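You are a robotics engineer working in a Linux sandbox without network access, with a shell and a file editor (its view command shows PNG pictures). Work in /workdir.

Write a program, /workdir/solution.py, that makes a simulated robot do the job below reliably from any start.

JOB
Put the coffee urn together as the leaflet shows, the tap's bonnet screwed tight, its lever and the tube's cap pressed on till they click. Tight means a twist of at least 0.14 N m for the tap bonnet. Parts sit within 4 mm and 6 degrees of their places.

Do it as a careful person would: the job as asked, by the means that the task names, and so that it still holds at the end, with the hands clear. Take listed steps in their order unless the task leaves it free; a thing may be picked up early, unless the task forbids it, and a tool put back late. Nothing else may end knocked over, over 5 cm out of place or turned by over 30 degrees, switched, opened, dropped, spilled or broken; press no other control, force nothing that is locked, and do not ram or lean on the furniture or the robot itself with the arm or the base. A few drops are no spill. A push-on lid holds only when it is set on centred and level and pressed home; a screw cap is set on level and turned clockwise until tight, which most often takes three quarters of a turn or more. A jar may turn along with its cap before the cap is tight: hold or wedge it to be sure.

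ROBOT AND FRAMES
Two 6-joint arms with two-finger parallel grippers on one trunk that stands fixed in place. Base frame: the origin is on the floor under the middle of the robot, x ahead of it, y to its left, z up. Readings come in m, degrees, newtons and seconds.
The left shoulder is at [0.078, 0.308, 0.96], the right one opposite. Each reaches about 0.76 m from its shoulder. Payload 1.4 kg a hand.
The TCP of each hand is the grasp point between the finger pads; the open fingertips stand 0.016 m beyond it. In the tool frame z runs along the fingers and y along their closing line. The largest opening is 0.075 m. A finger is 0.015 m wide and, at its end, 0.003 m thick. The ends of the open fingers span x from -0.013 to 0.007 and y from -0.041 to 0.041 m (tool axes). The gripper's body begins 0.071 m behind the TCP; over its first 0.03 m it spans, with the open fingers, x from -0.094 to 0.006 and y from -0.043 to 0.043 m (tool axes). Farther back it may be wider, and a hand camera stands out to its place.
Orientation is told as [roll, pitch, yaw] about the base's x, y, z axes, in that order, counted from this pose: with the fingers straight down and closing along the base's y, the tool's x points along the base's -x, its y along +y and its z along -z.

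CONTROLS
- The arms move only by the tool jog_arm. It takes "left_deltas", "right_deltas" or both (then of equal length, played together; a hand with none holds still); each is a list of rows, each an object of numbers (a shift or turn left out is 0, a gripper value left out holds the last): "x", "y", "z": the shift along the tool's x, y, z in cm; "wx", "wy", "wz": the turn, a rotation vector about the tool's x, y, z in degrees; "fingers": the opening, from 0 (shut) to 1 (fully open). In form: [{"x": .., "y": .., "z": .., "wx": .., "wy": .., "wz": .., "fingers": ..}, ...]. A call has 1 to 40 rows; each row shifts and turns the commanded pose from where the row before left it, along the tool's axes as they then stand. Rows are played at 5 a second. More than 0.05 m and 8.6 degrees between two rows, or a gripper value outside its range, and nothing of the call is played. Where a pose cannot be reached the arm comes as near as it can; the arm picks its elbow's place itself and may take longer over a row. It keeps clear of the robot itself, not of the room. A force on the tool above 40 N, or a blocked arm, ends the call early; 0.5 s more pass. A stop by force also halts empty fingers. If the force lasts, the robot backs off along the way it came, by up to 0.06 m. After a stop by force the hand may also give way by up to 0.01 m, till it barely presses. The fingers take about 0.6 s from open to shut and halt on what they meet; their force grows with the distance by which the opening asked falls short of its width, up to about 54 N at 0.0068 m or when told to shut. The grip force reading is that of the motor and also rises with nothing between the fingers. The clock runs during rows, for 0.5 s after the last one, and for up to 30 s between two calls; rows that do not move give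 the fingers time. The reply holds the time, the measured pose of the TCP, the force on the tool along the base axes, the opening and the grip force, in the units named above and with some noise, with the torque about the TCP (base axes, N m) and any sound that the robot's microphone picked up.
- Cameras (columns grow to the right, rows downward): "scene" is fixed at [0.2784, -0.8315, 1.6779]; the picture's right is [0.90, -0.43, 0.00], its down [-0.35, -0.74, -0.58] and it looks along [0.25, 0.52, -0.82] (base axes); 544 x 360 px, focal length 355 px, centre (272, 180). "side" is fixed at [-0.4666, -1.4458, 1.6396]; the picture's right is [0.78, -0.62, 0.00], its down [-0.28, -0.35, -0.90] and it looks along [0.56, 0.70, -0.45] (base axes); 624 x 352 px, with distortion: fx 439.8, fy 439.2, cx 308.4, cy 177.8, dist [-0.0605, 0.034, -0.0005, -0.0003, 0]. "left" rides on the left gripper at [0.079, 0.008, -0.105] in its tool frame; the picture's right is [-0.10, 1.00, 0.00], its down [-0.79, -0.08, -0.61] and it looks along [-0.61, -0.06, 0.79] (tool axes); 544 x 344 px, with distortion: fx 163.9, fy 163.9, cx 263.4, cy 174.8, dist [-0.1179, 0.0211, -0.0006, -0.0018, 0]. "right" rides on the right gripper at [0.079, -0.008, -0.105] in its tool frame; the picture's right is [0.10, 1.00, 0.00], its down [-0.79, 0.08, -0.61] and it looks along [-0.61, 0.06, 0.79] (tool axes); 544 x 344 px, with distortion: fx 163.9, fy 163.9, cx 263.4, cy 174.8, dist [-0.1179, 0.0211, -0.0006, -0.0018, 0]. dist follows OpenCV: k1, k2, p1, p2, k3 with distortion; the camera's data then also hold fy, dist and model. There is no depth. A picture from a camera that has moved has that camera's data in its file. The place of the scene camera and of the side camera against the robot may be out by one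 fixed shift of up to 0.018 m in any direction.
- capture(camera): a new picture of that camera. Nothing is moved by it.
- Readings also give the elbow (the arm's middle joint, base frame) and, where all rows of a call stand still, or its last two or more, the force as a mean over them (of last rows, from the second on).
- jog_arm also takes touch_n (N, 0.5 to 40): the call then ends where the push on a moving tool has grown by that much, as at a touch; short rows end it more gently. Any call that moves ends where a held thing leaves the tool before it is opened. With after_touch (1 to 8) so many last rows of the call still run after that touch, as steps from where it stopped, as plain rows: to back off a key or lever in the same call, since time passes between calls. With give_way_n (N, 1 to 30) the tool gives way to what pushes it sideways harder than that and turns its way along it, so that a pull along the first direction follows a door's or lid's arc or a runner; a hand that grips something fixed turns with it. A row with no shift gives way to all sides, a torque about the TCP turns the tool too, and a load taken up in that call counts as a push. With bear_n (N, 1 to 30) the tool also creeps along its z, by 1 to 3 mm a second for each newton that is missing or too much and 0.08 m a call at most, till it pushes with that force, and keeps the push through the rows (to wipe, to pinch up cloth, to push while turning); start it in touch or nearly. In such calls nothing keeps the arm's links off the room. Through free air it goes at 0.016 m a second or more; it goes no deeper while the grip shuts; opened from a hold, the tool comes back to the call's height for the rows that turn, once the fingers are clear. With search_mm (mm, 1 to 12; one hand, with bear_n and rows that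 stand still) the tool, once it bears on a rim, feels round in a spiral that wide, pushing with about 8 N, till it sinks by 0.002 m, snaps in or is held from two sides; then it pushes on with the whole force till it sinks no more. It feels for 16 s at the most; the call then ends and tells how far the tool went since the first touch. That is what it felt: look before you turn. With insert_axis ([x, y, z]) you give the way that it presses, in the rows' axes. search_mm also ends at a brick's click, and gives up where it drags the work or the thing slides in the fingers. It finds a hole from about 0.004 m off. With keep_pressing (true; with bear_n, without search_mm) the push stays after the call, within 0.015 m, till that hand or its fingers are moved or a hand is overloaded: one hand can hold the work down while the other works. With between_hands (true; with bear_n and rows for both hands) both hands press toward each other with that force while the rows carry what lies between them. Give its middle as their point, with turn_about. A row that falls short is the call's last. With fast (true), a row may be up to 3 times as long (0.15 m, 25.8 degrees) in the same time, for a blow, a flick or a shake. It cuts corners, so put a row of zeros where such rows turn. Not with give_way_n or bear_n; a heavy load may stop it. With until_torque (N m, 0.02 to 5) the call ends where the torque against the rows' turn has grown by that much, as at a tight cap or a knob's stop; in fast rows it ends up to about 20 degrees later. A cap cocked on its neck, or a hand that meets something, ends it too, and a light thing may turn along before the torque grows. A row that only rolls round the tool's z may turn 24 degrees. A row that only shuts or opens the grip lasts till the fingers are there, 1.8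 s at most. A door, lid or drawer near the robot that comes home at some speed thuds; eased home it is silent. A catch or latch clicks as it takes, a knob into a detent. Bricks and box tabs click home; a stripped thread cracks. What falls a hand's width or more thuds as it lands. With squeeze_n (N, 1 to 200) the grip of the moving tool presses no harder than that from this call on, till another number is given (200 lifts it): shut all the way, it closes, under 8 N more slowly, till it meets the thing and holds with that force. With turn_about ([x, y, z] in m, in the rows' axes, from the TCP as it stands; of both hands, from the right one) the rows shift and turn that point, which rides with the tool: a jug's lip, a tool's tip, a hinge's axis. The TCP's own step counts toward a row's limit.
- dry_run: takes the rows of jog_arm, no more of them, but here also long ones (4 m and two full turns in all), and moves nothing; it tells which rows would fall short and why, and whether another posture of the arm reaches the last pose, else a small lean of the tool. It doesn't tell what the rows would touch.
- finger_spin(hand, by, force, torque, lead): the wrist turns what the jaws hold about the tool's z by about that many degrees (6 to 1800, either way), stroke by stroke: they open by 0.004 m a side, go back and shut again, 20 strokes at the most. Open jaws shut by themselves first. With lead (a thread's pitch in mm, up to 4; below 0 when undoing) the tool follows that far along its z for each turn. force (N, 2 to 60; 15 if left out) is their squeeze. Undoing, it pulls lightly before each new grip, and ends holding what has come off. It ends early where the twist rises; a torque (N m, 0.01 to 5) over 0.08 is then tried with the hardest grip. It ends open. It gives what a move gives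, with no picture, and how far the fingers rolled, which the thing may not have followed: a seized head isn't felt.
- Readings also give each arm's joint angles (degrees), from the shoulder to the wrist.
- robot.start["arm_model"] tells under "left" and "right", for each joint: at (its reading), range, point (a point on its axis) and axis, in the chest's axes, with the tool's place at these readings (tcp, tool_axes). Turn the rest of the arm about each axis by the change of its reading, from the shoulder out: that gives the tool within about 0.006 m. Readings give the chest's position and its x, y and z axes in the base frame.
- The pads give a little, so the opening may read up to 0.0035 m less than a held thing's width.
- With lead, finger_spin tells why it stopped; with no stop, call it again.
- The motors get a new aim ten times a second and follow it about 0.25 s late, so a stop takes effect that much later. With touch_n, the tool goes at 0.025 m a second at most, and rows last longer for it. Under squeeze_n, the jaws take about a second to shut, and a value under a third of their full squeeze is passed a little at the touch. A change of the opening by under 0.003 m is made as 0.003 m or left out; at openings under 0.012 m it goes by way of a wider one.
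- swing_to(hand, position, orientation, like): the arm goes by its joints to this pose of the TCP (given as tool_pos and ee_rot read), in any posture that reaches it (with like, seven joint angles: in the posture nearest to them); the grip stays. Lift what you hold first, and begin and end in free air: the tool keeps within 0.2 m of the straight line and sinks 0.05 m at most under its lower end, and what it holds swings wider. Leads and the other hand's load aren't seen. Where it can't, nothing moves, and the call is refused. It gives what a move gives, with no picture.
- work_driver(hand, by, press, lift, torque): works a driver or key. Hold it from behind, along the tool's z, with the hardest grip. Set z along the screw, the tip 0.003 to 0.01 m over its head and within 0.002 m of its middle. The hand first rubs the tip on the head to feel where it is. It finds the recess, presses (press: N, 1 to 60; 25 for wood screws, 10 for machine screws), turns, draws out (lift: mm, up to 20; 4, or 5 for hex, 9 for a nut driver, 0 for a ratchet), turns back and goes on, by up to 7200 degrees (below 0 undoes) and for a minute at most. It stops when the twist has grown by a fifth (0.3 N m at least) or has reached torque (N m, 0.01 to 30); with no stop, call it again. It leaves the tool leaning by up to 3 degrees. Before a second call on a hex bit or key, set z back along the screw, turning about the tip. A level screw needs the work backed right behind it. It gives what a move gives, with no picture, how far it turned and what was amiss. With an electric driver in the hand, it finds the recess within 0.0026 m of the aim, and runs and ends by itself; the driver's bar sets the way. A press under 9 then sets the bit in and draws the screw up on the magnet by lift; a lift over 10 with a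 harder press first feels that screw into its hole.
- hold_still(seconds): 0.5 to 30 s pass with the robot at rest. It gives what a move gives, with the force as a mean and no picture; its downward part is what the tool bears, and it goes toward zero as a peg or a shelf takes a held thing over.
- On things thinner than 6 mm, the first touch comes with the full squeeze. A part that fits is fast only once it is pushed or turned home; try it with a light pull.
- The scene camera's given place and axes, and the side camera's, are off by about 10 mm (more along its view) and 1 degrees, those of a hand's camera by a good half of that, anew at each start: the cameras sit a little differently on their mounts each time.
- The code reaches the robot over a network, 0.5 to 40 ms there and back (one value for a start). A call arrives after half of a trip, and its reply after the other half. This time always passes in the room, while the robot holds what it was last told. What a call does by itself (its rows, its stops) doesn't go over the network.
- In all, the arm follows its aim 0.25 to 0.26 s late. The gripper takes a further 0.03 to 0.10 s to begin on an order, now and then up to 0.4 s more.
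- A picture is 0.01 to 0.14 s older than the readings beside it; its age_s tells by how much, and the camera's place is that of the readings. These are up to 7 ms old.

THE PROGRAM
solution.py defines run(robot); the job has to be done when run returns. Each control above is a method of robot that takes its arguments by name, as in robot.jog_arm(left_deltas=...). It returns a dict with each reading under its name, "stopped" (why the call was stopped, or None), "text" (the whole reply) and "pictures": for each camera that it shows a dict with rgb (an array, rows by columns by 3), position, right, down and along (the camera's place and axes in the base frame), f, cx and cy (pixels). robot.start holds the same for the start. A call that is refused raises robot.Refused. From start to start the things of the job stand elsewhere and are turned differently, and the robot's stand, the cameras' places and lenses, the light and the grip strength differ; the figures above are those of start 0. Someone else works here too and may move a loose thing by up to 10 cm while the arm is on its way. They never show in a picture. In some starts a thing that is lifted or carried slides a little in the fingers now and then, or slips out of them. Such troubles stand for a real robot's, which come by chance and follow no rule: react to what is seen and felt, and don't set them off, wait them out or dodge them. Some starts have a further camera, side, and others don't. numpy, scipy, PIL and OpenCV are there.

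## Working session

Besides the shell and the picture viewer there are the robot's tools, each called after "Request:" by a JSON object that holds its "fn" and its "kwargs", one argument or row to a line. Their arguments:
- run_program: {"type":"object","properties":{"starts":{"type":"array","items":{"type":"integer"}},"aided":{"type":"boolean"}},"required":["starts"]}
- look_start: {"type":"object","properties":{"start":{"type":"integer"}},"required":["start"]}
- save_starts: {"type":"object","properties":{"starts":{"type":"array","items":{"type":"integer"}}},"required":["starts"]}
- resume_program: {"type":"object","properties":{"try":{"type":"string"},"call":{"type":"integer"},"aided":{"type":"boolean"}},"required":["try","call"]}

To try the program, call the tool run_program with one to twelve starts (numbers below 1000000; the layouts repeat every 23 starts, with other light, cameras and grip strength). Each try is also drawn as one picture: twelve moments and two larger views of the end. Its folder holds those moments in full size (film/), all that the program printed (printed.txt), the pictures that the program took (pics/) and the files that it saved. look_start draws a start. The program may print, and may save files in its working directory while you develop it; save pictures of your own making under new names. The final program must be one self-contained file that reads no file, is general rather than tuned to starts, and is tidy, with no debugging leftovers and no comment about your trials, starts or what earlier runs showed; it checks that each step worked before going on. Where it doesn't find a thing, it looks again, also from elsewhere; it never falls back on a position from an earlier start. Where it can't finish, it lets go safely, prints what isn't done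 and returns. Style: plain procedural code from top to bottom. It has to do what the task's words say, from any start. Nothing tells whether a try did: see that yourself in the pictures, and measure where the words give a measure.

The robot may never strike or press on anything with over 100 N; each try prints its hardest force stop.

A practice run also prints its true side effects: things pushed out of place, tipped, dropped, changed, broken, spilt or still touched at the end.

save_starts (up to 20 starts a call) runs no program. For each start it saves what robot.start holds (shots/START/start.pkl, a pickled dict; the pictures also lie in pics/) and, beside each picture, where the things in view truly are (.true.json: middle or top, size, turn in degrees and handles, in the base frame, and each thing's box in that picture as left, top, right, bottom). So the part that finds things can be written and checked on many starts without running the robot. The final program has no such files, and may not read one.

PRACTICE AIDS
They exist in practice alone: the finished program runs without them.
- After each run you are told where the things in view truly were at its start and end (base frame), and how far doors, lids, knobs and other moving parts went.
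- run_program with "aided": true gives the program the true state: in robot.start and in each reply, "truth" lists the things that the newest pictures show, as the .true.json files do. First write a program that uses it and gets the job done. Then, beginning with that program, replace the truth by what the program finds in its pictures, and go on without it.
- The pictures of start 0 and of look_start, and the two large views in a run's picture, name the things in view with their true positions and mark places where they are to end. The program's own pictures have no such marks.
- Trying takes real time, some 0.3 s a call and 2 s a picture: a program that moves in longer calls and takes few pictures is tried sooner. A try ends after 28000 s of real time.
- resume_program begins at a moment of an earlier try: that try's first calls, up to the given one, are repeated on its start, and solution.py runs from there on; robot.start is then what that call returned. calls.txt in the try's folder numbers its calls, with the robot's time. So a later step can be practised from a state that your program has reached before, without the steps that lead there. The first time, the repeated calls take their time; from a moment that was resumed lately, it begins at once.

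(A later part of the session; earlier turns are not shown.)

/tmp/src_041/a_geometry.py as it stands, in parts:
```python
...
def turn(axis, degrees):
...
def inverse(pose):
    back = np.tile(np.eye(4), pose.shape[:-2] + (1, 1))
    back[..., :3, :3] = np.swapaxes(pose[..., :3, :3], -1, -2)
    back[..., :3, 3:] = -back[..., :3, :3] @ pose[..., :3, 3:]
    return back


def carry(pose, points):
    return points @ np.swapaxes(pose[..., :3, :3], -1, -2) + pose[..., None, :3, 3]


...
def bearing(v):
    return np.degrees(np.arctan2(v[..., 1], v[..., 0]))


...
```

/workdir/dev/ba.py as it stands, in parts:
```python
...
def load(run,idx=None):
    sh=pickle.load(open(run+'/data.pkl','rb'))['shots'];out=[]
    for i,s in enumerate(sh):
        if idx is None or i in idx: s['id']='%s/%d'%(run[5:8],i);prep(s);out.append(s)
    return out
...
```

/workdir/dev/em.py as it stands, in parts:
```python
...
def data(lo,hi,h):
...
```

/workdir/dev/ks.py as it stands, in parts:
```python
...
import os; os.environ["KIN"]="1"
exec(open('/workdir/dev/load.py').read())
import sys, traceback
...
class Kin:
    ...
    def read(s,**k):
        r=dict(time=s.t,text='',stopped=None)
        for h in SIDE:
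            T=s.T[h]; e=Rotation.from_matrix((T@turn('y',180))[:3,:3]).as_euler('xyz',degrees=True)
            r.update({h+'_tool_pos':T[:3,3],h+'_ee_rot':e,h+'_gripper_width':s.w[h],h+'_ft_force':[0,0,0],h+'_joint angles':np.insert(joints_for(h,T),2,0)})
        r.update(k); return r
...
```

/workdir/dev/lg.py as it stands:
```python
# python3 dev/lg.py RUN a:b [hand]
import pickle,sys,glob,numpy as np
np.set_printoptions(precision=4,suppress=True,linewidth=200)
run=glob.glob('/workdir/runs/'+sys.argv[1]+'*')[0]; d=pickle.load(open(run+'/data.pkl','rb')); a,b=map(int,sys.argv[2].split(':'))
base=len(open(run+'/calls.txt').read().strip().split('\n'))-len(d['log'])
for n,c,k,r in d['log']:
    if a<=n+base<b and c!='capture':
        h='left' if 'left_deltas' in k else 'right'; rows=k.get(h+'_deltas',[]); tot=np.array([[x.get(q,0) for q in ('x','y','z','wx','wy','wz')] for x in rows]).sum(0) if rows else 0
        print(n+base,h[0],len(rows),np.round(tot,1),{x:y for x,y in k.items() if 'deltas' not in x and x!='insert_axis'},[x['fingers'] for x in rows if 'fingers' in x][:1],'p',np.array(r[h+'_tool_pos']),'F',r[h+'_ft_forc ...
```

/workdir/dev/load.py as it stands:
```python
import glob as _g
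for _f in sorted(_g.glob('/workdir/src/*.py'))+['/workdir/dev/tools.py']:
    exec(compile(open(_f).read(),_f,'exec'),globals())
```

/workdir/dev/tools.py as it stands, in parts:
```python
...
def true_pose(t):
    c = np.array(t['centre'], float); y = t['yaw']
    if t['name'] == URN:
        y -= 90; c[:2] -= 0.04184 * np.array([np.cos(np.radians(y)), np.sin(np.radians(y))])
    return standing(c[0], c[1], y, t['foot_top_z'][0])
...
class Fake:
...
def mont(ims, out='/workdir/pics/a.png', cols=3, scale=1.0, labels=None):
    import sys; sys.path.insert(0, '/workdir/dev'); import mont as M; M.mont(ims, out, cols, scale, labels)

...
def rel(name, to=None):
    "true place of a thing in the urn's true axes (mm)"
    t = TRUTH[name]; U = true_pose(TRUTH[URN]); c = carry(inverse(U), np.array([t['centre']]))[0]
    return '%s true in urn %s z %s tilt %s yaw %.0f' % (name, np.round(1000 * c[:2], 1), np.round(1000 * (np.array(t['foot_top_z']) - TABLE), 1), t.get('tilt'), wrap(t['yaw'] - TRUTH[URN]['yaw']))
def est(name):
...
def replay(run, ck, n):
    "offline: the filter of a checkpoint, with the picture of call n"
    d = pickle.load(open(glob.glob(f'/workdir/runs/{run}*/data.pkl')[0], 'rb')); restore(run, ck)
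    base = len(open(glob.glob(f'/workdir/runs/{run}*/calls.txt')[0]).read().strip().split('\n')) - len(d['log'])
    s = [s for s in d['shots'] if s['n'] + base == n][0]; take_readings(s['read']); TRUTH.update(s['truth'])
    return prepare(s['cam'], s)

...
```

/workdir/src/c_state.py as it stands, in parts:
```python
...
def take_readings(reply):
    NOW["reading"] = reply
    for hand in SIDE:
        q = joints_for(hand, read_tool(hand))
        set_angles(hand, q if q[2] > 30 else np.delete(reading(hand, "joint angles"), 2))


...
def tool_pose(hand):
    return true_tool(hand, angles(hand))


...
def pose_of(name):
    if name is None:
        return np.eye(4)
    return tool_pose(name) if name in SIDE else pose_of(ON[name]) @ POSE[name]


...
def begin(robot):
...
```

```bash
cd /workdir; for p in plunger spring bonnet lever; do for d in runs/043_*; do grep -A1 "aligned tap $p" $d/notes.txt | grep -v '^--' | paste - - | sed -E "s/^/${d##*start} /; s/ [0-9]+s aligned tap//; s/[0-9]+ [0-9]+s lowered//; s/tap [a-z]+ est in urn//; s/true in urn//; s/ F .*//; s/[ \t]+/ /g"; done; done | cut -c1-200
```

```text
10 79 plunger up 40 est -0.1 -0.8 true -0.9 0.2 tilt 1 pitch 30 left 0.9 [164.8 -0.1 80.9] tilt 0.1 | [164.8 -0.7] z [ 80. 135.] tilt 1 yaw 0
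11 132 plunger up 37 est -0.8 -0.3 true -2.0 2.4 tilt 1 pitch 29 left -0.6 [164.7 0.4 79.4] tilt 0.2 | [165.2 -2.1] z [ 79. 133.] tilt 0 yaw 10
12 206 plunger up 38 est -0.4 0.3 true -0.9 1.3 tilt 1 pitch 30 left 1.0 [164.5 -0.4 81. ] tilt 0.1 | [165. -0.6] z [ 80. 134.] tilt 1 yaw -30
22 78 plunger up 38 est 0.2 0.8 true -0.8 2.4 tilt 1 pitch 29 left 1.5 [164.4 -0.1 81.5] tilt 0.1 | [164.5 -2.5] z [ 81. 136.] tilt 1 yaw -40
4 305 plunger up 39 est -0.3 0.2 true -0.5 1.1 tilt 1 pitch 29 left -0.5 [163.9 0.5 79.5] tilt 0.3 | [164.9 0.1] z [ 79. 134.] tilt 1 yaw 0
6 135 plunger up 38 est -1.7 -0.1 true -2.1 0.5 tilt 2 pitch 29 left -0.5 [164. 0.1 79.5] tilt 0.5 | [164.3 -0.1] z [ 79. 133.] tilt 1 yaw 30
7 96 plunger up 38 est -0.2 0.2 true 0.3 0.7 tilt 1 pitch 30 left -0.6 [165.1 -0.1 79.4] tilt 0.0 | [165.2 -0.2] z [ 78. 133.] tilt 1 yaw -80
8 79 plunger up 39 est -0.5 0.0 true -1.0 1.1 tilt 0 pitch 30 left -0.3 [164.3 0.5 79.7] tilt 0.3 | [164.9 -0.7] z [ 80. 134.] tilt 0 yaw -10
10 109 spring up 37 est -0.3 0.7 true -0.9 -0.5 tilt 0 pitch 29 left -0.0 [166. 0.3 115. ] tilt 0.3 | [165. -1.6] z [114. 130.] tilt 0 yaw 31
11 163 spring up 38 est -0.5 -0.2 true 0.0 0.0 tilt 1 pitch 30 left -0.5 [165.2 0.4 114.5] tilt 0.1 | [164.9 -1.1] z [114. 130.] tilt 1 yaw 26
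12 236 spring up 38 est -0.1 0.4 true 0.0 0.0 tilt 0 pitch 35 left 0.6 [166.9 -0.1 115.7] tilt 0.2 | [166. -0.5] z [115. 131.] tilt 0 yaw -10
22 109 spring up 38 est -0.7 0.1 true -0.0 -1.4 tilt 1 pitch 30 left -0.4 [165.8 -0.1 114.6] tilt 0.3 | [164.3 -1.5] z [113. 130.] tilt 1 yaw 23
4 335 spring up 37 est -0.2 0.1 true 0.0 0.0 tilt 1 pitch 30 left 0.4 [164.7 1.1 115.4] tilt 0.1 | [164.8 1.1] z [114. 130.] tilt 0 yaw 112
6 166 spring up 37 est -0.8 0.1 true -1.0 1.8 tilt 1 pitch 35 left 0.6 [165.4 -0.8 115.7] tilt 0.4 | [164.6 -1.4] z [115. 131.] tilt 0 yaw 55
7 127 spring up 38 est 0.3 0.1 true 0.7 0.8 tilt 0 pitch 29 left 0.7 [166. -2. 115.7] tilt 0.3 | [165.8 -1.5] z [113. 129.] tilt 0 yaw -15
8 110 spring up 37 est 1.0 0.0 true 0.9 0.4 tilt 1 pitch 29 left 0.6 [165.4 -0.1 115.6] tilt 0.3 | [164.9 -0.7] z [116. 132.] tilt 0 yaw 77
10 139 bonnet up 32 est -1.0 -0.9 true -0.2 1.0 tilt 1 pitch 39 left 7.5 [160.7 2.4 115.3] tilt 1.7 | [160.4 1.6] z [114. 132.] tilt 0 yaw 48
10 150 bonnet up 31 est -2.3 -0.3 true -3.1 0.5 tilt 1 pitch 39 left 0.5 [164.1 0.7 108.2] tilt 0.8 | [164.8 -0.7] z [108. 126.] tilt 0 yaw 48
11 193 bonnet up 33 est -0.3 -0.5 true -2.1 -2.2 tilt 0 pitch 33 left 0.6 [164.6 -0.6 108.1] tilt 0.3 | [164.6 -0.2] z [108. 126.] tilt 0 yaw 45
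12 266 bonnet up 32 est -1.0 -0.2 true -1.4 0.0 tilt 0 pitch 30 left 1.4 [164. 0.1 108.9] tilt 0.4 | [165. -0.6] z [108. 126.] tilt 0 yaw 130
22 141 bonnet up 32 est -0.9 -0.2 true -1.8 -2.4 tilt 0 pitch 30 left 1.0 [165.5 -0.1 108.6] tilt 0.5 | [164.1 -0.5] z [108. 126.] tilt 0 yaw -58
4 381 bonnet up 33 est -1.1 0.1 true -0.9 0.5 tilt 1 pitch 44 left 1.0 [164.9 0.4 108.5] tilt 0.4 | [163.9 0.1] z [108. 126.] tilt 0 yaw 85
6 196 bonnet up 32 est -1.6 0.3 true -2.4 -2.0 tilt 2 pitch 43 left 13.2 [166.5 -9.7 121.1] tilt 2.8 | [163.6 -9. ] z [119. 138.] tilt 1 yaw 80
6 207 bonnet up 30 est -3.1 0.6 true -5.3 1.0 tilt 1 pitch 46 left 1.0 [165.2 -0.2 108.6] tilt 0.8 | [164.5 0. ] z [108. 126.] tilt 0 yaw 78
7 158 bonnet up 33 est 0.1 0.1 true 0.3 0.9 tilt 1 pitch 26 left 1.3 [165.1 0.5 108.8] tilt 0.1 | [164.3 0.1] z [108. 126.] tilt 0 yaw 70
8 140 bonnet up 32 est -0.5 -0.3 true -0.8 -0.6 tilt 0 pitch 25 left 1.2 [164.3 -0. 108.7] tilt 0.1 | [164.2 0. ] z [108. 126.] tilt 0 yaw -179
10 267 lever up 14 est -0.4 0.7 true -2.2 -0.2 tilt 0 pitch 55 left 0.7 [163.5 -0.3 125.2] tilt 0.5 | [165.2 -0.5] z [124. 177.] tilt 1 yaw 0
11 271 lever up 15 est 1.0 -0.0 true 1.7 -1.1 tilt 11 pitch 42 left 0.8 [162.3 0.1 125.5] tilt 0.7 | [162.9 2.5] z [121. 177.] tilt 10 yaw 2
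12 356 lever up 14 est 1.0 -0.6 true -1.4 0.0 tilt 3 pitch 57 left -0.8 [164.2 1.2 123.7] tilt 0.1 | [166.1 -1.5] z [122. 176.] tilt 4 yaw 0
12 366 lever up 14 est -0.8 1.4 true 5.7 -0.2 tilt 7 pitch 46 left 9.6 [165.2 -1.4 134.1] tilt 0.2 | [159.8 3.2] z [129. 184.] tilt 7 yaw 0
12 377 lever up 17 est 1.9 -1.6 true 15.5 -0.6 tilt 10 pitch 43 left 3.6 [162.2 2.9 128.1] tilt 1.0 | [152.3 12.8] z [119. 175.] tilt 10 yaw 0
12 389 lever up 15 est -3.5 -0.5 true 5.7 -0.2 tilt 6 pitch 47 left 9.4 [167.2 -2.1 133.9] tilt 0.5 | [159.8 3.2] z [129. 184.] tilt 6 yaw 1
12 427 lever up 14 est -0.6 0.2 true 0.0 -1.0 tilt 1 pitch 14 left -1.7 [164.9 -0.7 122.8] tilt 0.2 | [166. -0.5] z [122. 175.] tilt 1 yaw 0
22 217 lever up 14 est -1.0 -0.9 true -1.6 1.2 tilt 1 pitch 53 left 1.3 [165.2 -0.8 125.8] tilt 0.2 | [165.3 -1.3] z [125. 177.] tilt 1 yaw 6
22 227 lever up 14 est -1.5 0.0 true -0.8 0.6 tilt 6 pitch 47 left 1.4 [164.4 0.3 126.1] tilt 0.9 | [163.9 0.5] z [123. 177.] tilt 5 yaw 5
4 470 lever up 13 est -1.3 0.5 true -3.3 -1.5 tilt 2 pitch 29 left 4.2 [166.1 -4. 128.8] tilt 1.0 | [163.9 -0.9] z [129. 182.] tilt 1 yaw -179
4 481 lever up 13 est -1.8 -0.0 true -4.4 -2.3 tilt 1 pitch 30 left 5.7 [164.9 0.2 130.3] tilt 0.7 | [161.8 4.1] z [132. 184.] tilt 1 yaw -180
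6 316 lever up 15 est 0.9 -0.0 true -2.0 1.0 tilt 4 pitch 57 left -1.7 [165.6 -0.8 122.8] tilt 0.3 | [167.7 -2.1] z [122. 175.] tilt 3 yaw -2
7 239 lever up 14 est -0.5 -0.3 true -1.9 -0.7 tilt 4 pitch 57 left 0.2 [165.6 -0.1 124.7] tilt 0.3 | [166.7 -1.8] z [122. 176.] tilt 4 yaw 4
8 206 lever up 15 est -0.4 0.3 true -4.2 -0.1 tilt 1 pitch 30 left 5.9 [165. -0.9 130.4] tilt 0.3 | [163.4 5. ] z [132. 184.] tilt 0 yaw 179
```

```bash
cd /workdir; cat dev/dbg.py; python3 dev/dbg.py 043_start8 "196:209" "(190,70,350,210)" 3 3 0; python3 dev/lg.py 043_start8 206:219 | cut -c1-220
```

```text
# python3 dev/dbg.py RUN calls [x0,y0,x1,y1 in 1x px] [cols] [scale] [raw: 0 overlay,1 raw,2 both]
import sys,glob,cv2,numpy as np
sys.path.insert(0,'/workdir/dev');from mont import mont
run=glob.glob('/workdir/runs/'+sys.argv[1]+'*')[0];F=sorted(glob.glob(run+'/dbg/*.png'));N=[int(f[-8:-4]) for f in F]
want=set(eval('np.r_[%s]'%sys.argv[2]).tolist());c=eval(sys.argv[3]) if len(sys.argv)>3 else (170,60,370,220)
cols=int(sys.argv[4]) if len(sys.argv)>4 else 4;sc=float(sys.argv[5]) if len(sys.argv)>5 else 1;raw=int(sys.argv[6]) if len(sys.argv)>6 else 0
ims=[];L=[]
for f,n in zip(F,N):
    if n in want:
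        im=cv2.imread(f)[...,::-1];h=im.shape[0]//2
        for k in ([0,1] if raw==2 else [raw]): ims.append(im[k*h:(k+1)*h][2*c[1]:2*c[3],2*c[0]:2*c[2]]);L.append(n)
mont(ims,'/workdir/pics/a.png',cols,sc,L)
206 l 2 [ 0.1  0.   0.1 -0.   0.1  0.1] {} [] p [0.4098 0.1503 0.8992] F [-0.5, 0.5, -0.1] w 0.0198 45.7  
207 l 4 [ 0.5  0.   0.9 -0.   0.   0.1] {'touch_n': 6} [] p [0.4104 0.1513 0.8947] F [-1.7, 1.1, -0.8] w 0.0198 46.3 stopped in row 4 (left hand): the force on the tool changed by as much as was asked; the c 
208 l 3 [ 0.4 -0.   0.5  0.1  0.3  0.2] {'touch_n': 6} [] p [0.4109 0.151  0.8945] F [-1.3, 1.1, 0.0] w 0.0198 46.0 stopped in row 2 (left hand): the force on the tool changed by as much as was asked; the c 
210 l 3 [ 0.7  0.6  0.2 -1.3  1.8  1. ] {} [] p [0.4102 0.1508 0.8937] F [0.0, 0.2, 6.1] w 0.0198 45.5  
211 l 3 [ 0.4 -0.1  0.1  0.2  1.  -0.1] {} [] p [0.4096 0.1497 0.8931] F [-1.8, 0.8, 7.9] w 0.0198 45.7  
212 l 3 [ 0.6  0.5  0.1 -0.9  1.4  0.7] {} [] p [0.4082 0.1499 0.8927] F [-0.3, 0.8, 10.6] w 0.0198 46.1  
213 l 3 [ 0.3  0.1  0.1 -0.2  0.9  0.1] {} [] p [0.4082 0.1497 0.8918] F [-0.2, 1.0, 16.1] w 0.0198 46.3  
214 l 3 [ 0.3  0.1  0.1 -0.3  0.8  0.1] {} [] p [0.4076 0.1494 0.891 ] F [-1.0, 0.7, 18.7] w 0.0198 45.6  
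215 l 3 [ 0.4  0.3  0.1 -0.5  1.1  0.4] {} [] p [0.4034 0.1469 0.8861] F [1.7, -0.8, 14.3] w 0.0198 47.2  
216 l 3 [ 0.2 -0.7  0.1  1.4  0.7 -0.8] {} [] p [0.4024 0.1443 0.8828] F [-1.3, 1.3, 12.4] w 0.0196 45.8  
217 l 3 [ 0.4  0.4  0.1 -0.9  1.1  0.5] {} [] p [0.4015 0.1442 0.8821] F [-0.2, -0.6, 19.4] w 0.0196 46.0  
218 l 3 [ 0.5 -0.2  0.1  0.4  1.3 -0.1] {} [] p [0.4006 0.143  0.8816] F [-0.1, 1.6, 22.2] w 0.0196 45.3  
```

View /workdir/pics/a.png

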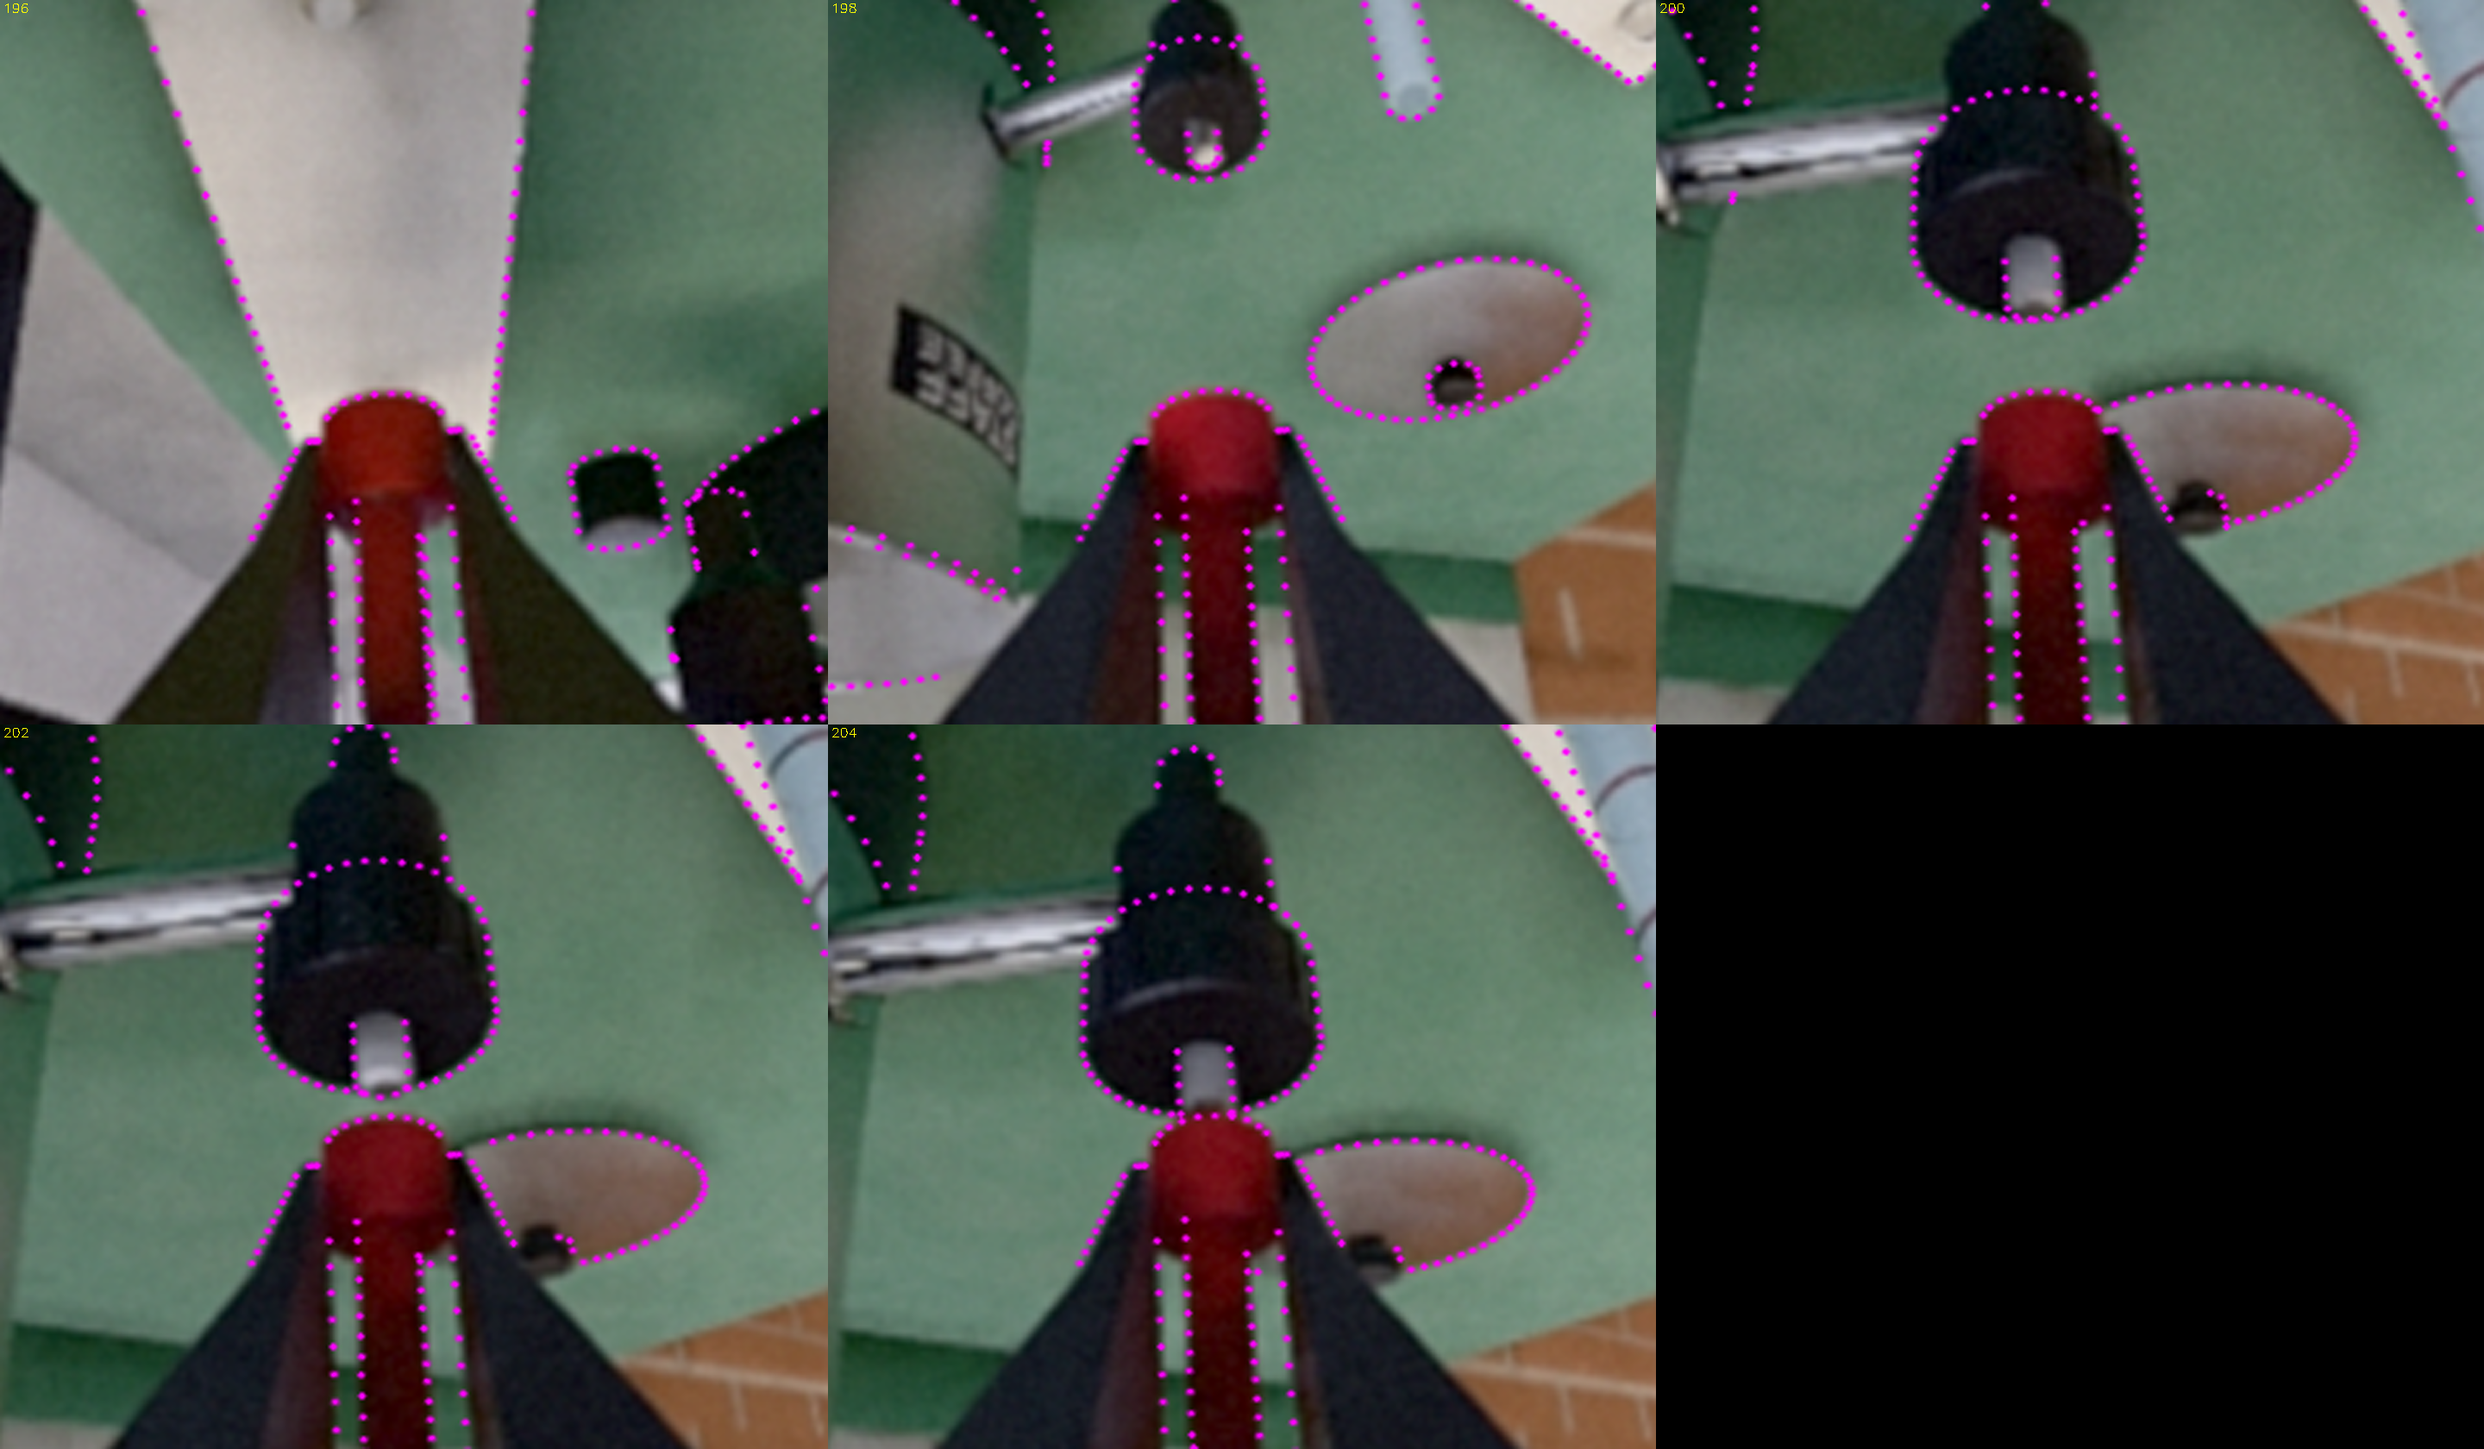

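```bash
cd /workdir; for s in 11 12 22 6 7 10; do echo "== $s"; grep "held err" runs/043_start$s/notes.txt | awk -v a=$(grep "TAKEN.*lever" runs/043_start$s/notes.txt | head -1 | cut -d' ' -f1) '$1>=a' | sed -E 's/^([0-9]+) .*(!?lever[~ ][^ ]*( [0-9./]+(\{[^}]*\})?)?).*\| held/\1 \2/; s/ +/ /g' | head -14; done | cut -c1-150
```

```text
== 11
261 lever 1.00/22/2 err [ 5. 2.3 -1.2] tilt est 0.8 true 0
263 lever 0.56/18/0 err [ 5.8 2.6 -1.3] tilt est 3.4 true 3
265 lever 0.75/20/0 err [ 5.5 3.3 -1.1] tilt est 0.1 true 1
267 lever 0.75/20/0 err [ 4.9 4.1 -0.5] tilt est 0.3 true 1
269 lever~0.55 0.78/18/2{fw 1.0 up 1.2 sw -11.6} err [ 5.6 1.3 -1.7] tilt est 11.6 true 1
275 lever 0.60/20/1 err [ 5.5 1.5 -2.3] tilt est 0.5 true 10
== 12
332 lever~0.64 0.86/22/0{fw 1.1 up -0.7 sw 4.0} err [-1.5 -0.8 0. ] tilt est 4.2 true 1
334 lever 0.59/22/0 err [-1.8 -1.4 -0.3] tilt est 7.0 true 4
336 lever 0.27/22/0 err [-2.6 -0.1 -0. ] tilt est 0.6 true 3
338 lever 0.18/22/0 err [-1.9 -0.6 -0.5] tilt est 0.2 true 4
340 lever 0.32/22/0 err [-2. -0.6 -0.2] tilt est 0.3 true 4
343 lever 0.23/22/0 err [-2.5 -1.4 -0.2] tilt est 0.5 true 3
345 lever 0.32/22/0 err [-2.6 -1.2 -0.4] tilt est 0.4 true 4
347 lever 0.32/22/0 err [-2.6 -1.6 -0.5] tilt est 0.2 true 4
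350 lever 0.32/22/0 err [-1.2 -0.6 -0.6] tilt est 0.5 true 4
352 lever 0.27/22/0 err [-2.3 -1.3 -0.5] tilt est 0.0 true 4
354 lever 0.41/22/0 err [-1.8 -1.6 -0.2] tilt est 0.3 true 4
358 lever~0.62 0.70/20/2{fw -1.7 up 1.6 sw -10.6} err [ 1.6 -4.2 -1.9] tilt est 10.5 true 4
360 lever 0.27/22/0 err [ 1.7 -4.1 -1.7] tilt est 10.5 true 4
362 lever~0.64 1.00/18/6{fw -5.0 up 2.6 sw -6.2} err [ 5.8 -8.7 -4.2] tilt est 6.2 true 7
== 22
207 lever 0.91/23/2 err [-12.6 -1.4 -0.4] tilt est 0.3 true 0
209 lever 0.95/20/1 err [-12. -1.5 -0.2] tilt est 3.1 true 3
211 lever 0.95/20/1 err [-13. -1. -0.5] tilt est 0.9 true 0
213 lever 0.85/20/1 err [-13.2 -1. -0.6] tilt est 0.2 true 1
215 lever 0.90/21/0 err [-13.6 -0.8 -1.1] tilt est 0.2 true 1
219 lever~0.48 0.61/18/2{fw -0.1 up 1.6 sw -15.0} err [-11.1 -4.4 -1.3] tilt est 15.1 true 1
221 lever 0.90/21/6 err [-15.1 -0.1 -1. ] tilt est 4.6 true 1
223 lever 0.90/21/0 err [-14.6 0.1 -0.2] tilt est 0.1 true 4
225 lever~0.62 0.83/18/5{fw -3.5 up 1.4 sw -1.6} err [-12.4 -2.3 -1.8] tilt est 1.4 true 4
230 lever 0.65/20/2 err [-12. -3.6 -1.8] tilt est 2.3 true 5
== 6
306 lever 0.67/24/0 err [-3.1 -2.3 -0.7] tilt est 0.8 true 1
308 lever 0.67/24/0 err [-3.3 -3.6 -1.3] tilt est 2.7 true 3
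310 lever 0.67/24/0 err [-3.6 -3.2 -0.4] tilt est 0.4 true 1
312 lever~0.67 0.83/24/2{fw 1.0 up -0.9 sw 4.4} err [-4. -0.8 0. ] tilt est 4.3 true 1
314 lever 0.71/24/1 err [-4. -1.6 -0.6] tilt est 0.1 true 4
319 lever 0.83/23/0 err [-5.3 -1.7 -0.3] tilt est 0.2 true 3
== 7
229 lever~0.50 0.79/19/0{fw 0.7 up -0.0 sw 4.9} err [-1.5 -1.6 -0.9] tilt est 4.7 true 0
231 lever 0.78/18/1 err [-3.5 -0.4 -0.5] tilt est 7.6 true 3
233 lever 0.72/18/1 err [-4.7 -1.8 -1.4] tilt est 0.5 true 4
235 lever 0.71/17/0 err [-5.1 -1.2 -1.7] tilt est 0.2 true 4
237 lever 0.76/17/0 err [-4.2 -1.3 -1.1] tilt est 0.1 true 4
241 lever 0.74/19/1 err [-5.3 -1.3 -1.2] tilt est 1.0 true 4
== 10
257 lever 0.65/17/1 err [ 5.9 -0.8 -0.7] tilt est 0.1 true 1
259 lever 0.56/16/0 err [ 6.6 -1. -0.9] tilt est 5.1 true 5
261 lever 0.56/16/0 err [ 5.5 -0.9 -0.4] tilt est 0.6 true 1
263 lever 0.62/16/0 err [ 5.7 -0.6 -0.3] tilt est 0.2 true 1
265 lever 0.62/16/0 err [ 6.5 0.1 -1.5] tilt est 0.3 true 0
270 lever 0.62/16/0 err [ 5.7 -1.3 -1.3] tilt est 0.5 true 1
```

```bash
cd /workdir; cat > dev/slips.py <<'EOF'
# true movement of held parts in the hand: python3 dev/slips.py RUNPREFIX
import os,sys; os.environ['KIN']='1'
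exec(open('/workdir/dev/load.py').read())
for run in sorted(glob.glob('/workdir/runs/'+sys.argv[1]+'*')):
    d=pickle.load(open(run+'/data.pkl','rb')); begin(Fake(d['start'])); last=None; out=''
    for s in d['shots']:
        h=s['cam']; n=s['held'].get(h)
        if not n or n not in s['truth']:
            if not s['held']: last=None
            continue
        POSE.update(s['pose']); ON.update(s['on']); BENT.update(s['bent']); take_readings(s['read'])
        g=true_pose(s['truth'][URN])[:3,3]-pose_of(URN)[:3,3]; T=tool_pose(h)
        p=carry(inverse(T),(np.array(s['truth'][n]['centre'])-g)[None])[0]
        if last is None or last[0]!=n:
            last=(n,POSE[n].copy()); out+='\n  %s p%.0f @%d:'%(n.split()[-1],np.degrees(np.arccos(-POSE[n][2,2])),s['n'])
        p0=carry(last[1],np.array([[0,0,SKINS[n][:,2].max()/2]]))[0]
        v=1000*turn('z',90-bearing(T[:,1]))[:3,:3]@T[:3,:3]@(p-p0)
        out+=' %.0f,%.0f/%d'%(v[0],v[2],round(s['truth'][n].get('tilt',0)-np.degrees(np.arccos(min(1,(T@last[1])[2,2])))))
    print(run.split('/')[-1],out.replace('-0','0'))
EOF
python3 dev/slips.py 043 | cut -c1-200
```

```text
043_start10 
  plunger p30 @69: 0,-2/0 0,-1/1 -1,-1/1 0,0/1 0,0/1 0,0/1
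  spring p30 @99: 0,-2/0 0,-2/-1 0,-1/0 0,-2/1 0,0/0 0,-1/0
  bonnet p40 @129: 1,-1/0 2,-1/0 0,0/0 1,-1/0 1,0/0 1,-1/-1 0,-2/0 0,0/0 1,0/0 0,0/0
  lever p55 @257: 0,-2/1 1,-2/0 -1,-2/0 0,-1/1 -1,-3/0 -1,-2/1
043_start11 
  bonnet p30 @32: 0,-1/0 0,0/0
  plunger p30 @122: 0,-1/0 0,0/0 0,0/0 0,1/0 0,1/0 -1,0/0
  spring p30 @153: 1,-1/0 0,0/1 -1,0/1 -1,0/1 -1,-1/1 0,0/1
  bonnet p30 @183: 0,-1/0 -1,-6/3 0,-6/-1 0,-6/-2 0,-6/-2 0,-6/-3
  lever p53 @261: 1,-2/0 0,-3/0 0,-2/0 -1,-1/0 -1,-2/0 -1,-2/0
043_start12 
  stem p80 @32: 0,-1/0 0,-1/0
  plunger p30 @196: 0,-1/-1 0,-2/1 -1,-1/0 0,-1/0 -1,-1/0 -1,-2/1
  spring p35 @226: 1,-2/0 0,-2/0 0,-2/0 0,-1/0 0,-1/0 0,-1/0
  bonnet p30 @256: 0,-1/0 -1,-1/0 -1,-1/0 0,-1/0 -1,-1/1 -1,-1/0
  lever p53 @332: 0,-1/1 1,-2/1 -1,-1/-1 0,-1/0 0,-1/0 0,-2/-1 -1,-1/0 -1,-2/0 0,-2/0 -1,-1/0 0,-1/0 -1,-2/0 -1,-2/0 -1,-1/1 -1,-3/0 -1,-2/1 -1,-1/1 0,-1/1 0,-1/1 -1,-1/1 -1,-3/1 -1,-2/0 -1,-2/1 -1,-1
  lever p15 @417: 1,-2/0 -1,-2/0 -2,-1/0 -1,-1/0 -2,-1/0 -1,-1/0
043_start22 
  plunger p30 @68: 2,-1/1 -1,0/1 0,0/1 -1,1/0 0,0/0 -1,1/0
  spring p30 @99: 0,-1/2 0,-1/2 0,-1/1 0,-1/-1 0,-1/1 1,-1/1
  bonnet p30 @131: 0,-1/0 2,-2/0 2,-2/-1 2,-1/0 2,-1/0 1,-1/-1
  lever p53 @207: 0,-2/0 1,-3/1 0,-2/0 0,-1/0 0,-2/0 0,-2/0 0,-2/0 0,-2/0 0,-2/0 0,-2/0
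043_start4 
  cap p15 @32: 0,-1/-1 1,0/0
  stem p15 @50: 1,-1/0 2,-1/0
  stem p25 @68: 2,-1/0 3,0/0
  basket p40 @199: 2,-2/0 3,0/0
  plunger p30 @295: -5,0/-1 0,-1/1 -1,-1/1 -1,-1/1 1,-1/0 -1,-2/1
  spring p30 @325: 0,-1/0 -1,-2/0 -1,-2/0 -1,-2/1 -1,-2/0 -2,-2/0
  bonnet p45 @371: -4,-1/0 0,-3/0 -1,-2/0 1,-2/0 0,-2/0 1,-2/0
  lever p30 @460: 2,-1/-1 -1,-1/1 -2,-1/0 -2,-1/0 -2,-1/1 -1,-1/0 0,-2/0 -1,-2/1 0,-1/1 -1,-1/0
043_start6 
  bonnet p20 @32: -1,-1/0 -3,-1/4
  plunger p30 @125: -1,-2/0 0,0/0 1,0/0 0,-1/0 0,-1/0 0,0/0
  spring p35 @156: 1,-2/0 1,-1/0 2,-1/1 1,-1/1 1,-1/0 1,0/0
  bonnet p46 @186: 2,-1/0 1,-1/-1 0,0/0 0,-1/-1 0,-1/-1 1,-1/0 -2,-1/1 -1,0/2 0,0/-2 0,-1/-2
  lever p53 @306: 1,-1/0 3,-2/0 2,-1/0 2,-2/1 3,-2/0 1,-1/-1
043_start7 
  plunger p30 @86: 2,-1/0 -2,-1/1 -2,1/0 -2,0/0 -1,0/0 -2,-1/1
  spring p30 @117: 2,-2/0 -1,-3/0 0,-2/0 0,-2/0 -1,-2/0 -1,-3/0
  bonnet p25 @147: 1,-2/0 -1,-1/-1 -2,-1/0 -1,-2/0 0,-1/0 -1,-1/0
  lever p53 @229: 3,-2/0 1,-1/0 1,-1/0 0,-2/0 0,-1/-1 0,-2/0
043_start8 
  plunger p30 @69: 0,-1/0 0,-1/0 0,0/1 -1,0/1 -1,0/0 0,0/0
  spring p30 @100: 1,0/0 0,-1/0 0,0/1 0,0/1 0,0/0 0,0/0
  bonnet p25 @130: 0,0/0 0,0/-1 0,0/0 -1,0/0 0,1/0 1,0/0
  lever p30 @196: 1,-1/0 0,-2/0 -1,-2/0 1,-2/0 0,-2/0 -2,-2/0
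```

```bash
cd /workdir; python3 - <<'EOF'
import cv2, numpy as np, sys
sys.path.insert(0,'dev'); from mont import mont
ims=[];L=[]
for r,ns in ((11,(261,263,269)),(22,(207,215,219)),(7,(229,237,241)),(12,(332,336,358))):
    for n in ns:
        im=cv2.imread(f'runs/043_start{r}/dbg/{n:04d}.png')[...,::-1]; h=im.shape[0]//2
        for k in (0,1): ims.append(im[k*h:(k+1)*h][2*115:2*205,2*230:2*300]); L.append(f'{r}:{n}')
mont(ims,'pics/a.png',6,1.7,L)
EOF
```

```text
(no output)
```

View /workdir/pics/a.png

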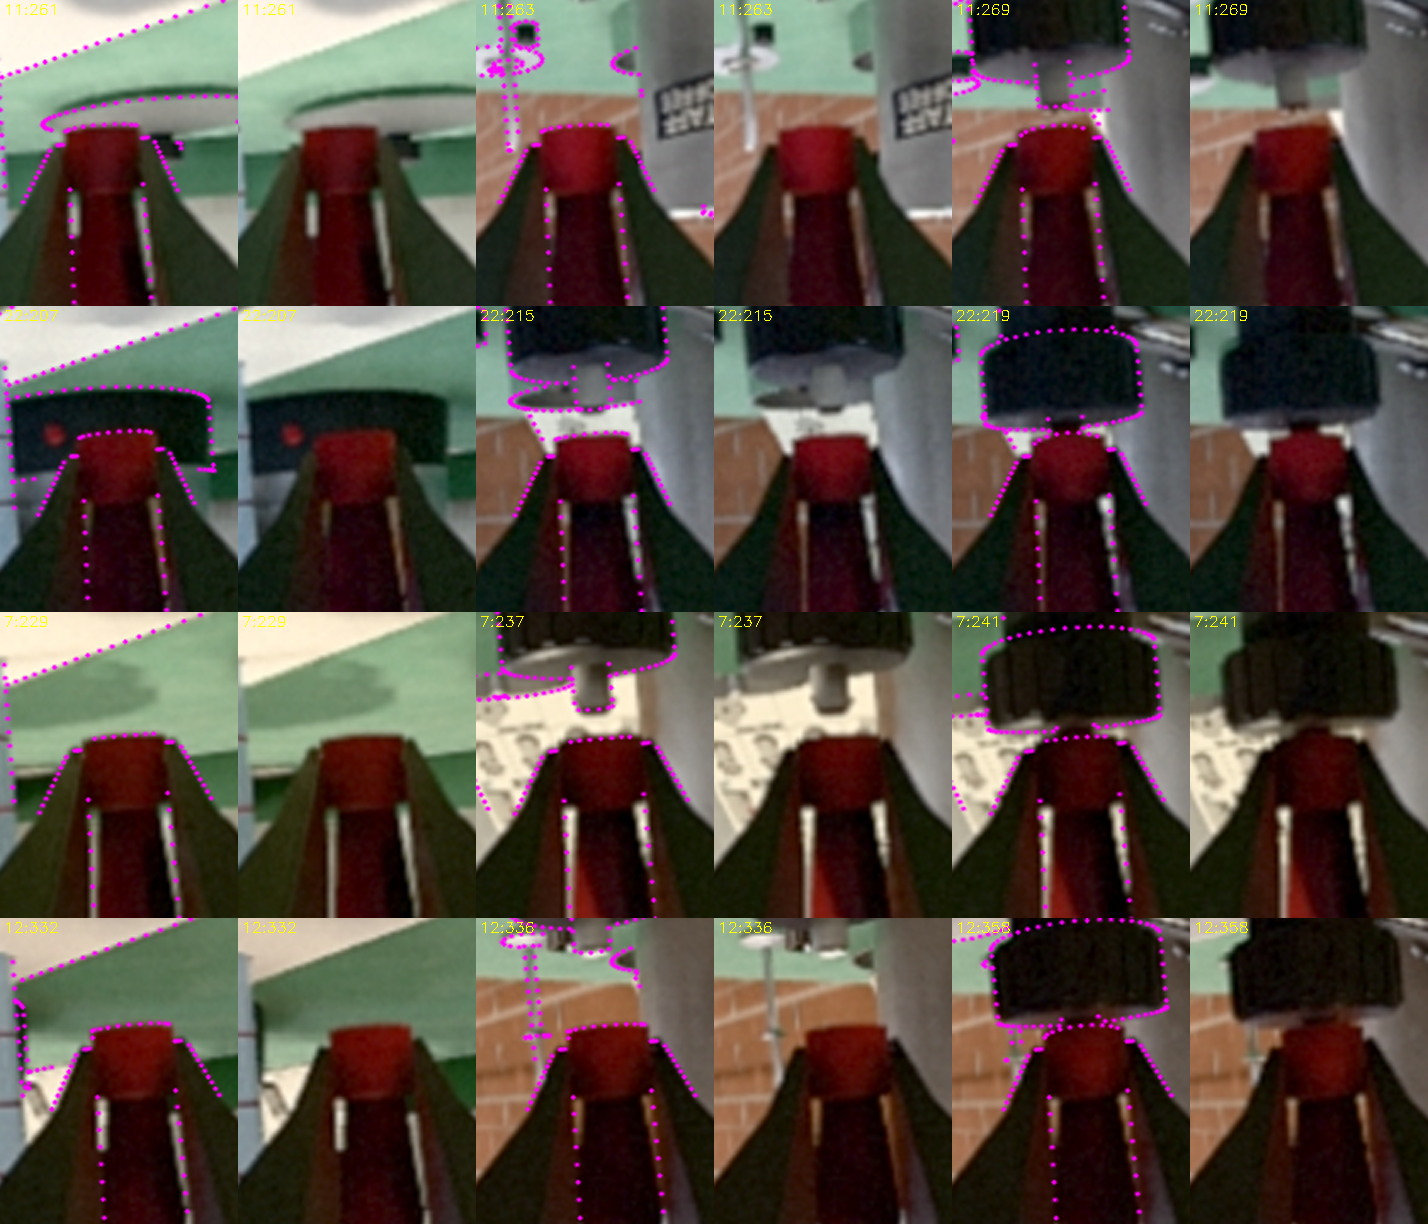

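```bash
cd /workdir; for f in runs/0[2-4]*/notes.txt; do grep -B1 -E "(plunger|bonnet|lever|tube|cap|stem|basket|plate|lid)~0\.[0-4].*held err" <(grep "held err" $f) | sed -E "s#^([0-9]+) .*look (left|right) (.*)\| held#${f:5:11} \1 \3#" | sed -E 's/ ?!?(urn|board)[~0-9.]* [0-9./]+//g; s/ +/ /g' | awk '{o=$1" "$2; for(i=3;i<=NF;i++){ if ($i ~ /~/) o=o" "$i" "$(i+1); if ($i=="err") {for(j=i;j<=NF;j++) o=o" "$j; break}}; print o}'; done | cut -c1-130 | head -70
```

```text
032_start1/ 641 err [ 0.8 -6.2 -0.7] tilt est 0.5 true 3
032_start1/ 645 plate~0.39 0.98/59/7 err [-0.4 -7. -0.6] tilt est 6.6 true 7
032_start13 140 err [11.8 -5.1 -0.7] tilt est 0.2 true 9
032_start13 142 bonnet~0.28 0.71/49/9 err [11.7 -4.7 -0.2] tilt est 11.8 true 10
032_start2/ 364 err [-0.9 0.6 -1.3] tilt est 0.3 true 0
032_start2/ 369 tube~0.32 0.87/215/5 err [-0.7 0.7 -1. ] tilt est 3.4 true 3
-- 
032_start2/ 375 err [ 0.6 -0.3 -1. ] tilt est 0.0 true 1
032_start2/ 379 tube~0.15 0.87/194/2 err [-0.5 0.9 -0.8] tilt est 2.6 true 2
-- 
032_start2/ 385 err [-0.5 0.9 -0.7] tilt est 0.3 true 0
032_start2/ 389 tube~0.06 0.83/199/8 err [-0.7 0.3 -0.8] tilt est 0.9 true 1
032_start22 577 err [-14.4 3.5 -6.7] tilt est 0.1 true 4
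032_start22 579 lid~0.14 0.65/78/6 err [-12.5 -0.8 2. ] tilt est 3.9 true 4
032_start4/ 392 err [-3.4 4.7 -0.5] tilt est 0.3 true 1
032_start4/ 404 cap~0.00 0.96/23/6 err [-1.5 5.9 -3.8] tilt est 11.7 true 27
032_start9/ 177 err [6.4 1.1 0.3] tilt est 0.4 true 10
032_start9/ 179 bonnet~0.33 0.76/50/5 err [ 5.5 2.2 -0. ] tilt est 8.6 true 11
041_start2/ 354 err [-0.9 1.2 -1.3] tilt est 0.2 true 0
041_start2/ 359 tube~0.48 0.88/228/20{fw err [-0.7 0.4 -1. ] tilt est 1.9 true 1
043_start11 183 err [ 5.8 2.6 -0.7] tilt est 0.2 true 0
043_start11 185 bonnet~0.23 0.96/52/6{fw err [ 5.7 2. -0.4] tilt est 2.0 true 3
043_start22 215 err [-13.6 -0.8 -1.1] tilt est 0.2 true 1
043_start22 219 lever~0.48 0.61/18/2{fw err [-11.1 -4.4 -1.3] tilt est 15.1 true 1
043_start6/ 205 bonnet~0.84 0.96/48/2{fw err [-5.1 -4. 0.4] tilt est 4.4 true 4
043_start6/ 211 bonnet~0.44 0.80/44/3{fw err [-5.2 -4.1 0.9] tilt est 5.9 true 0
```

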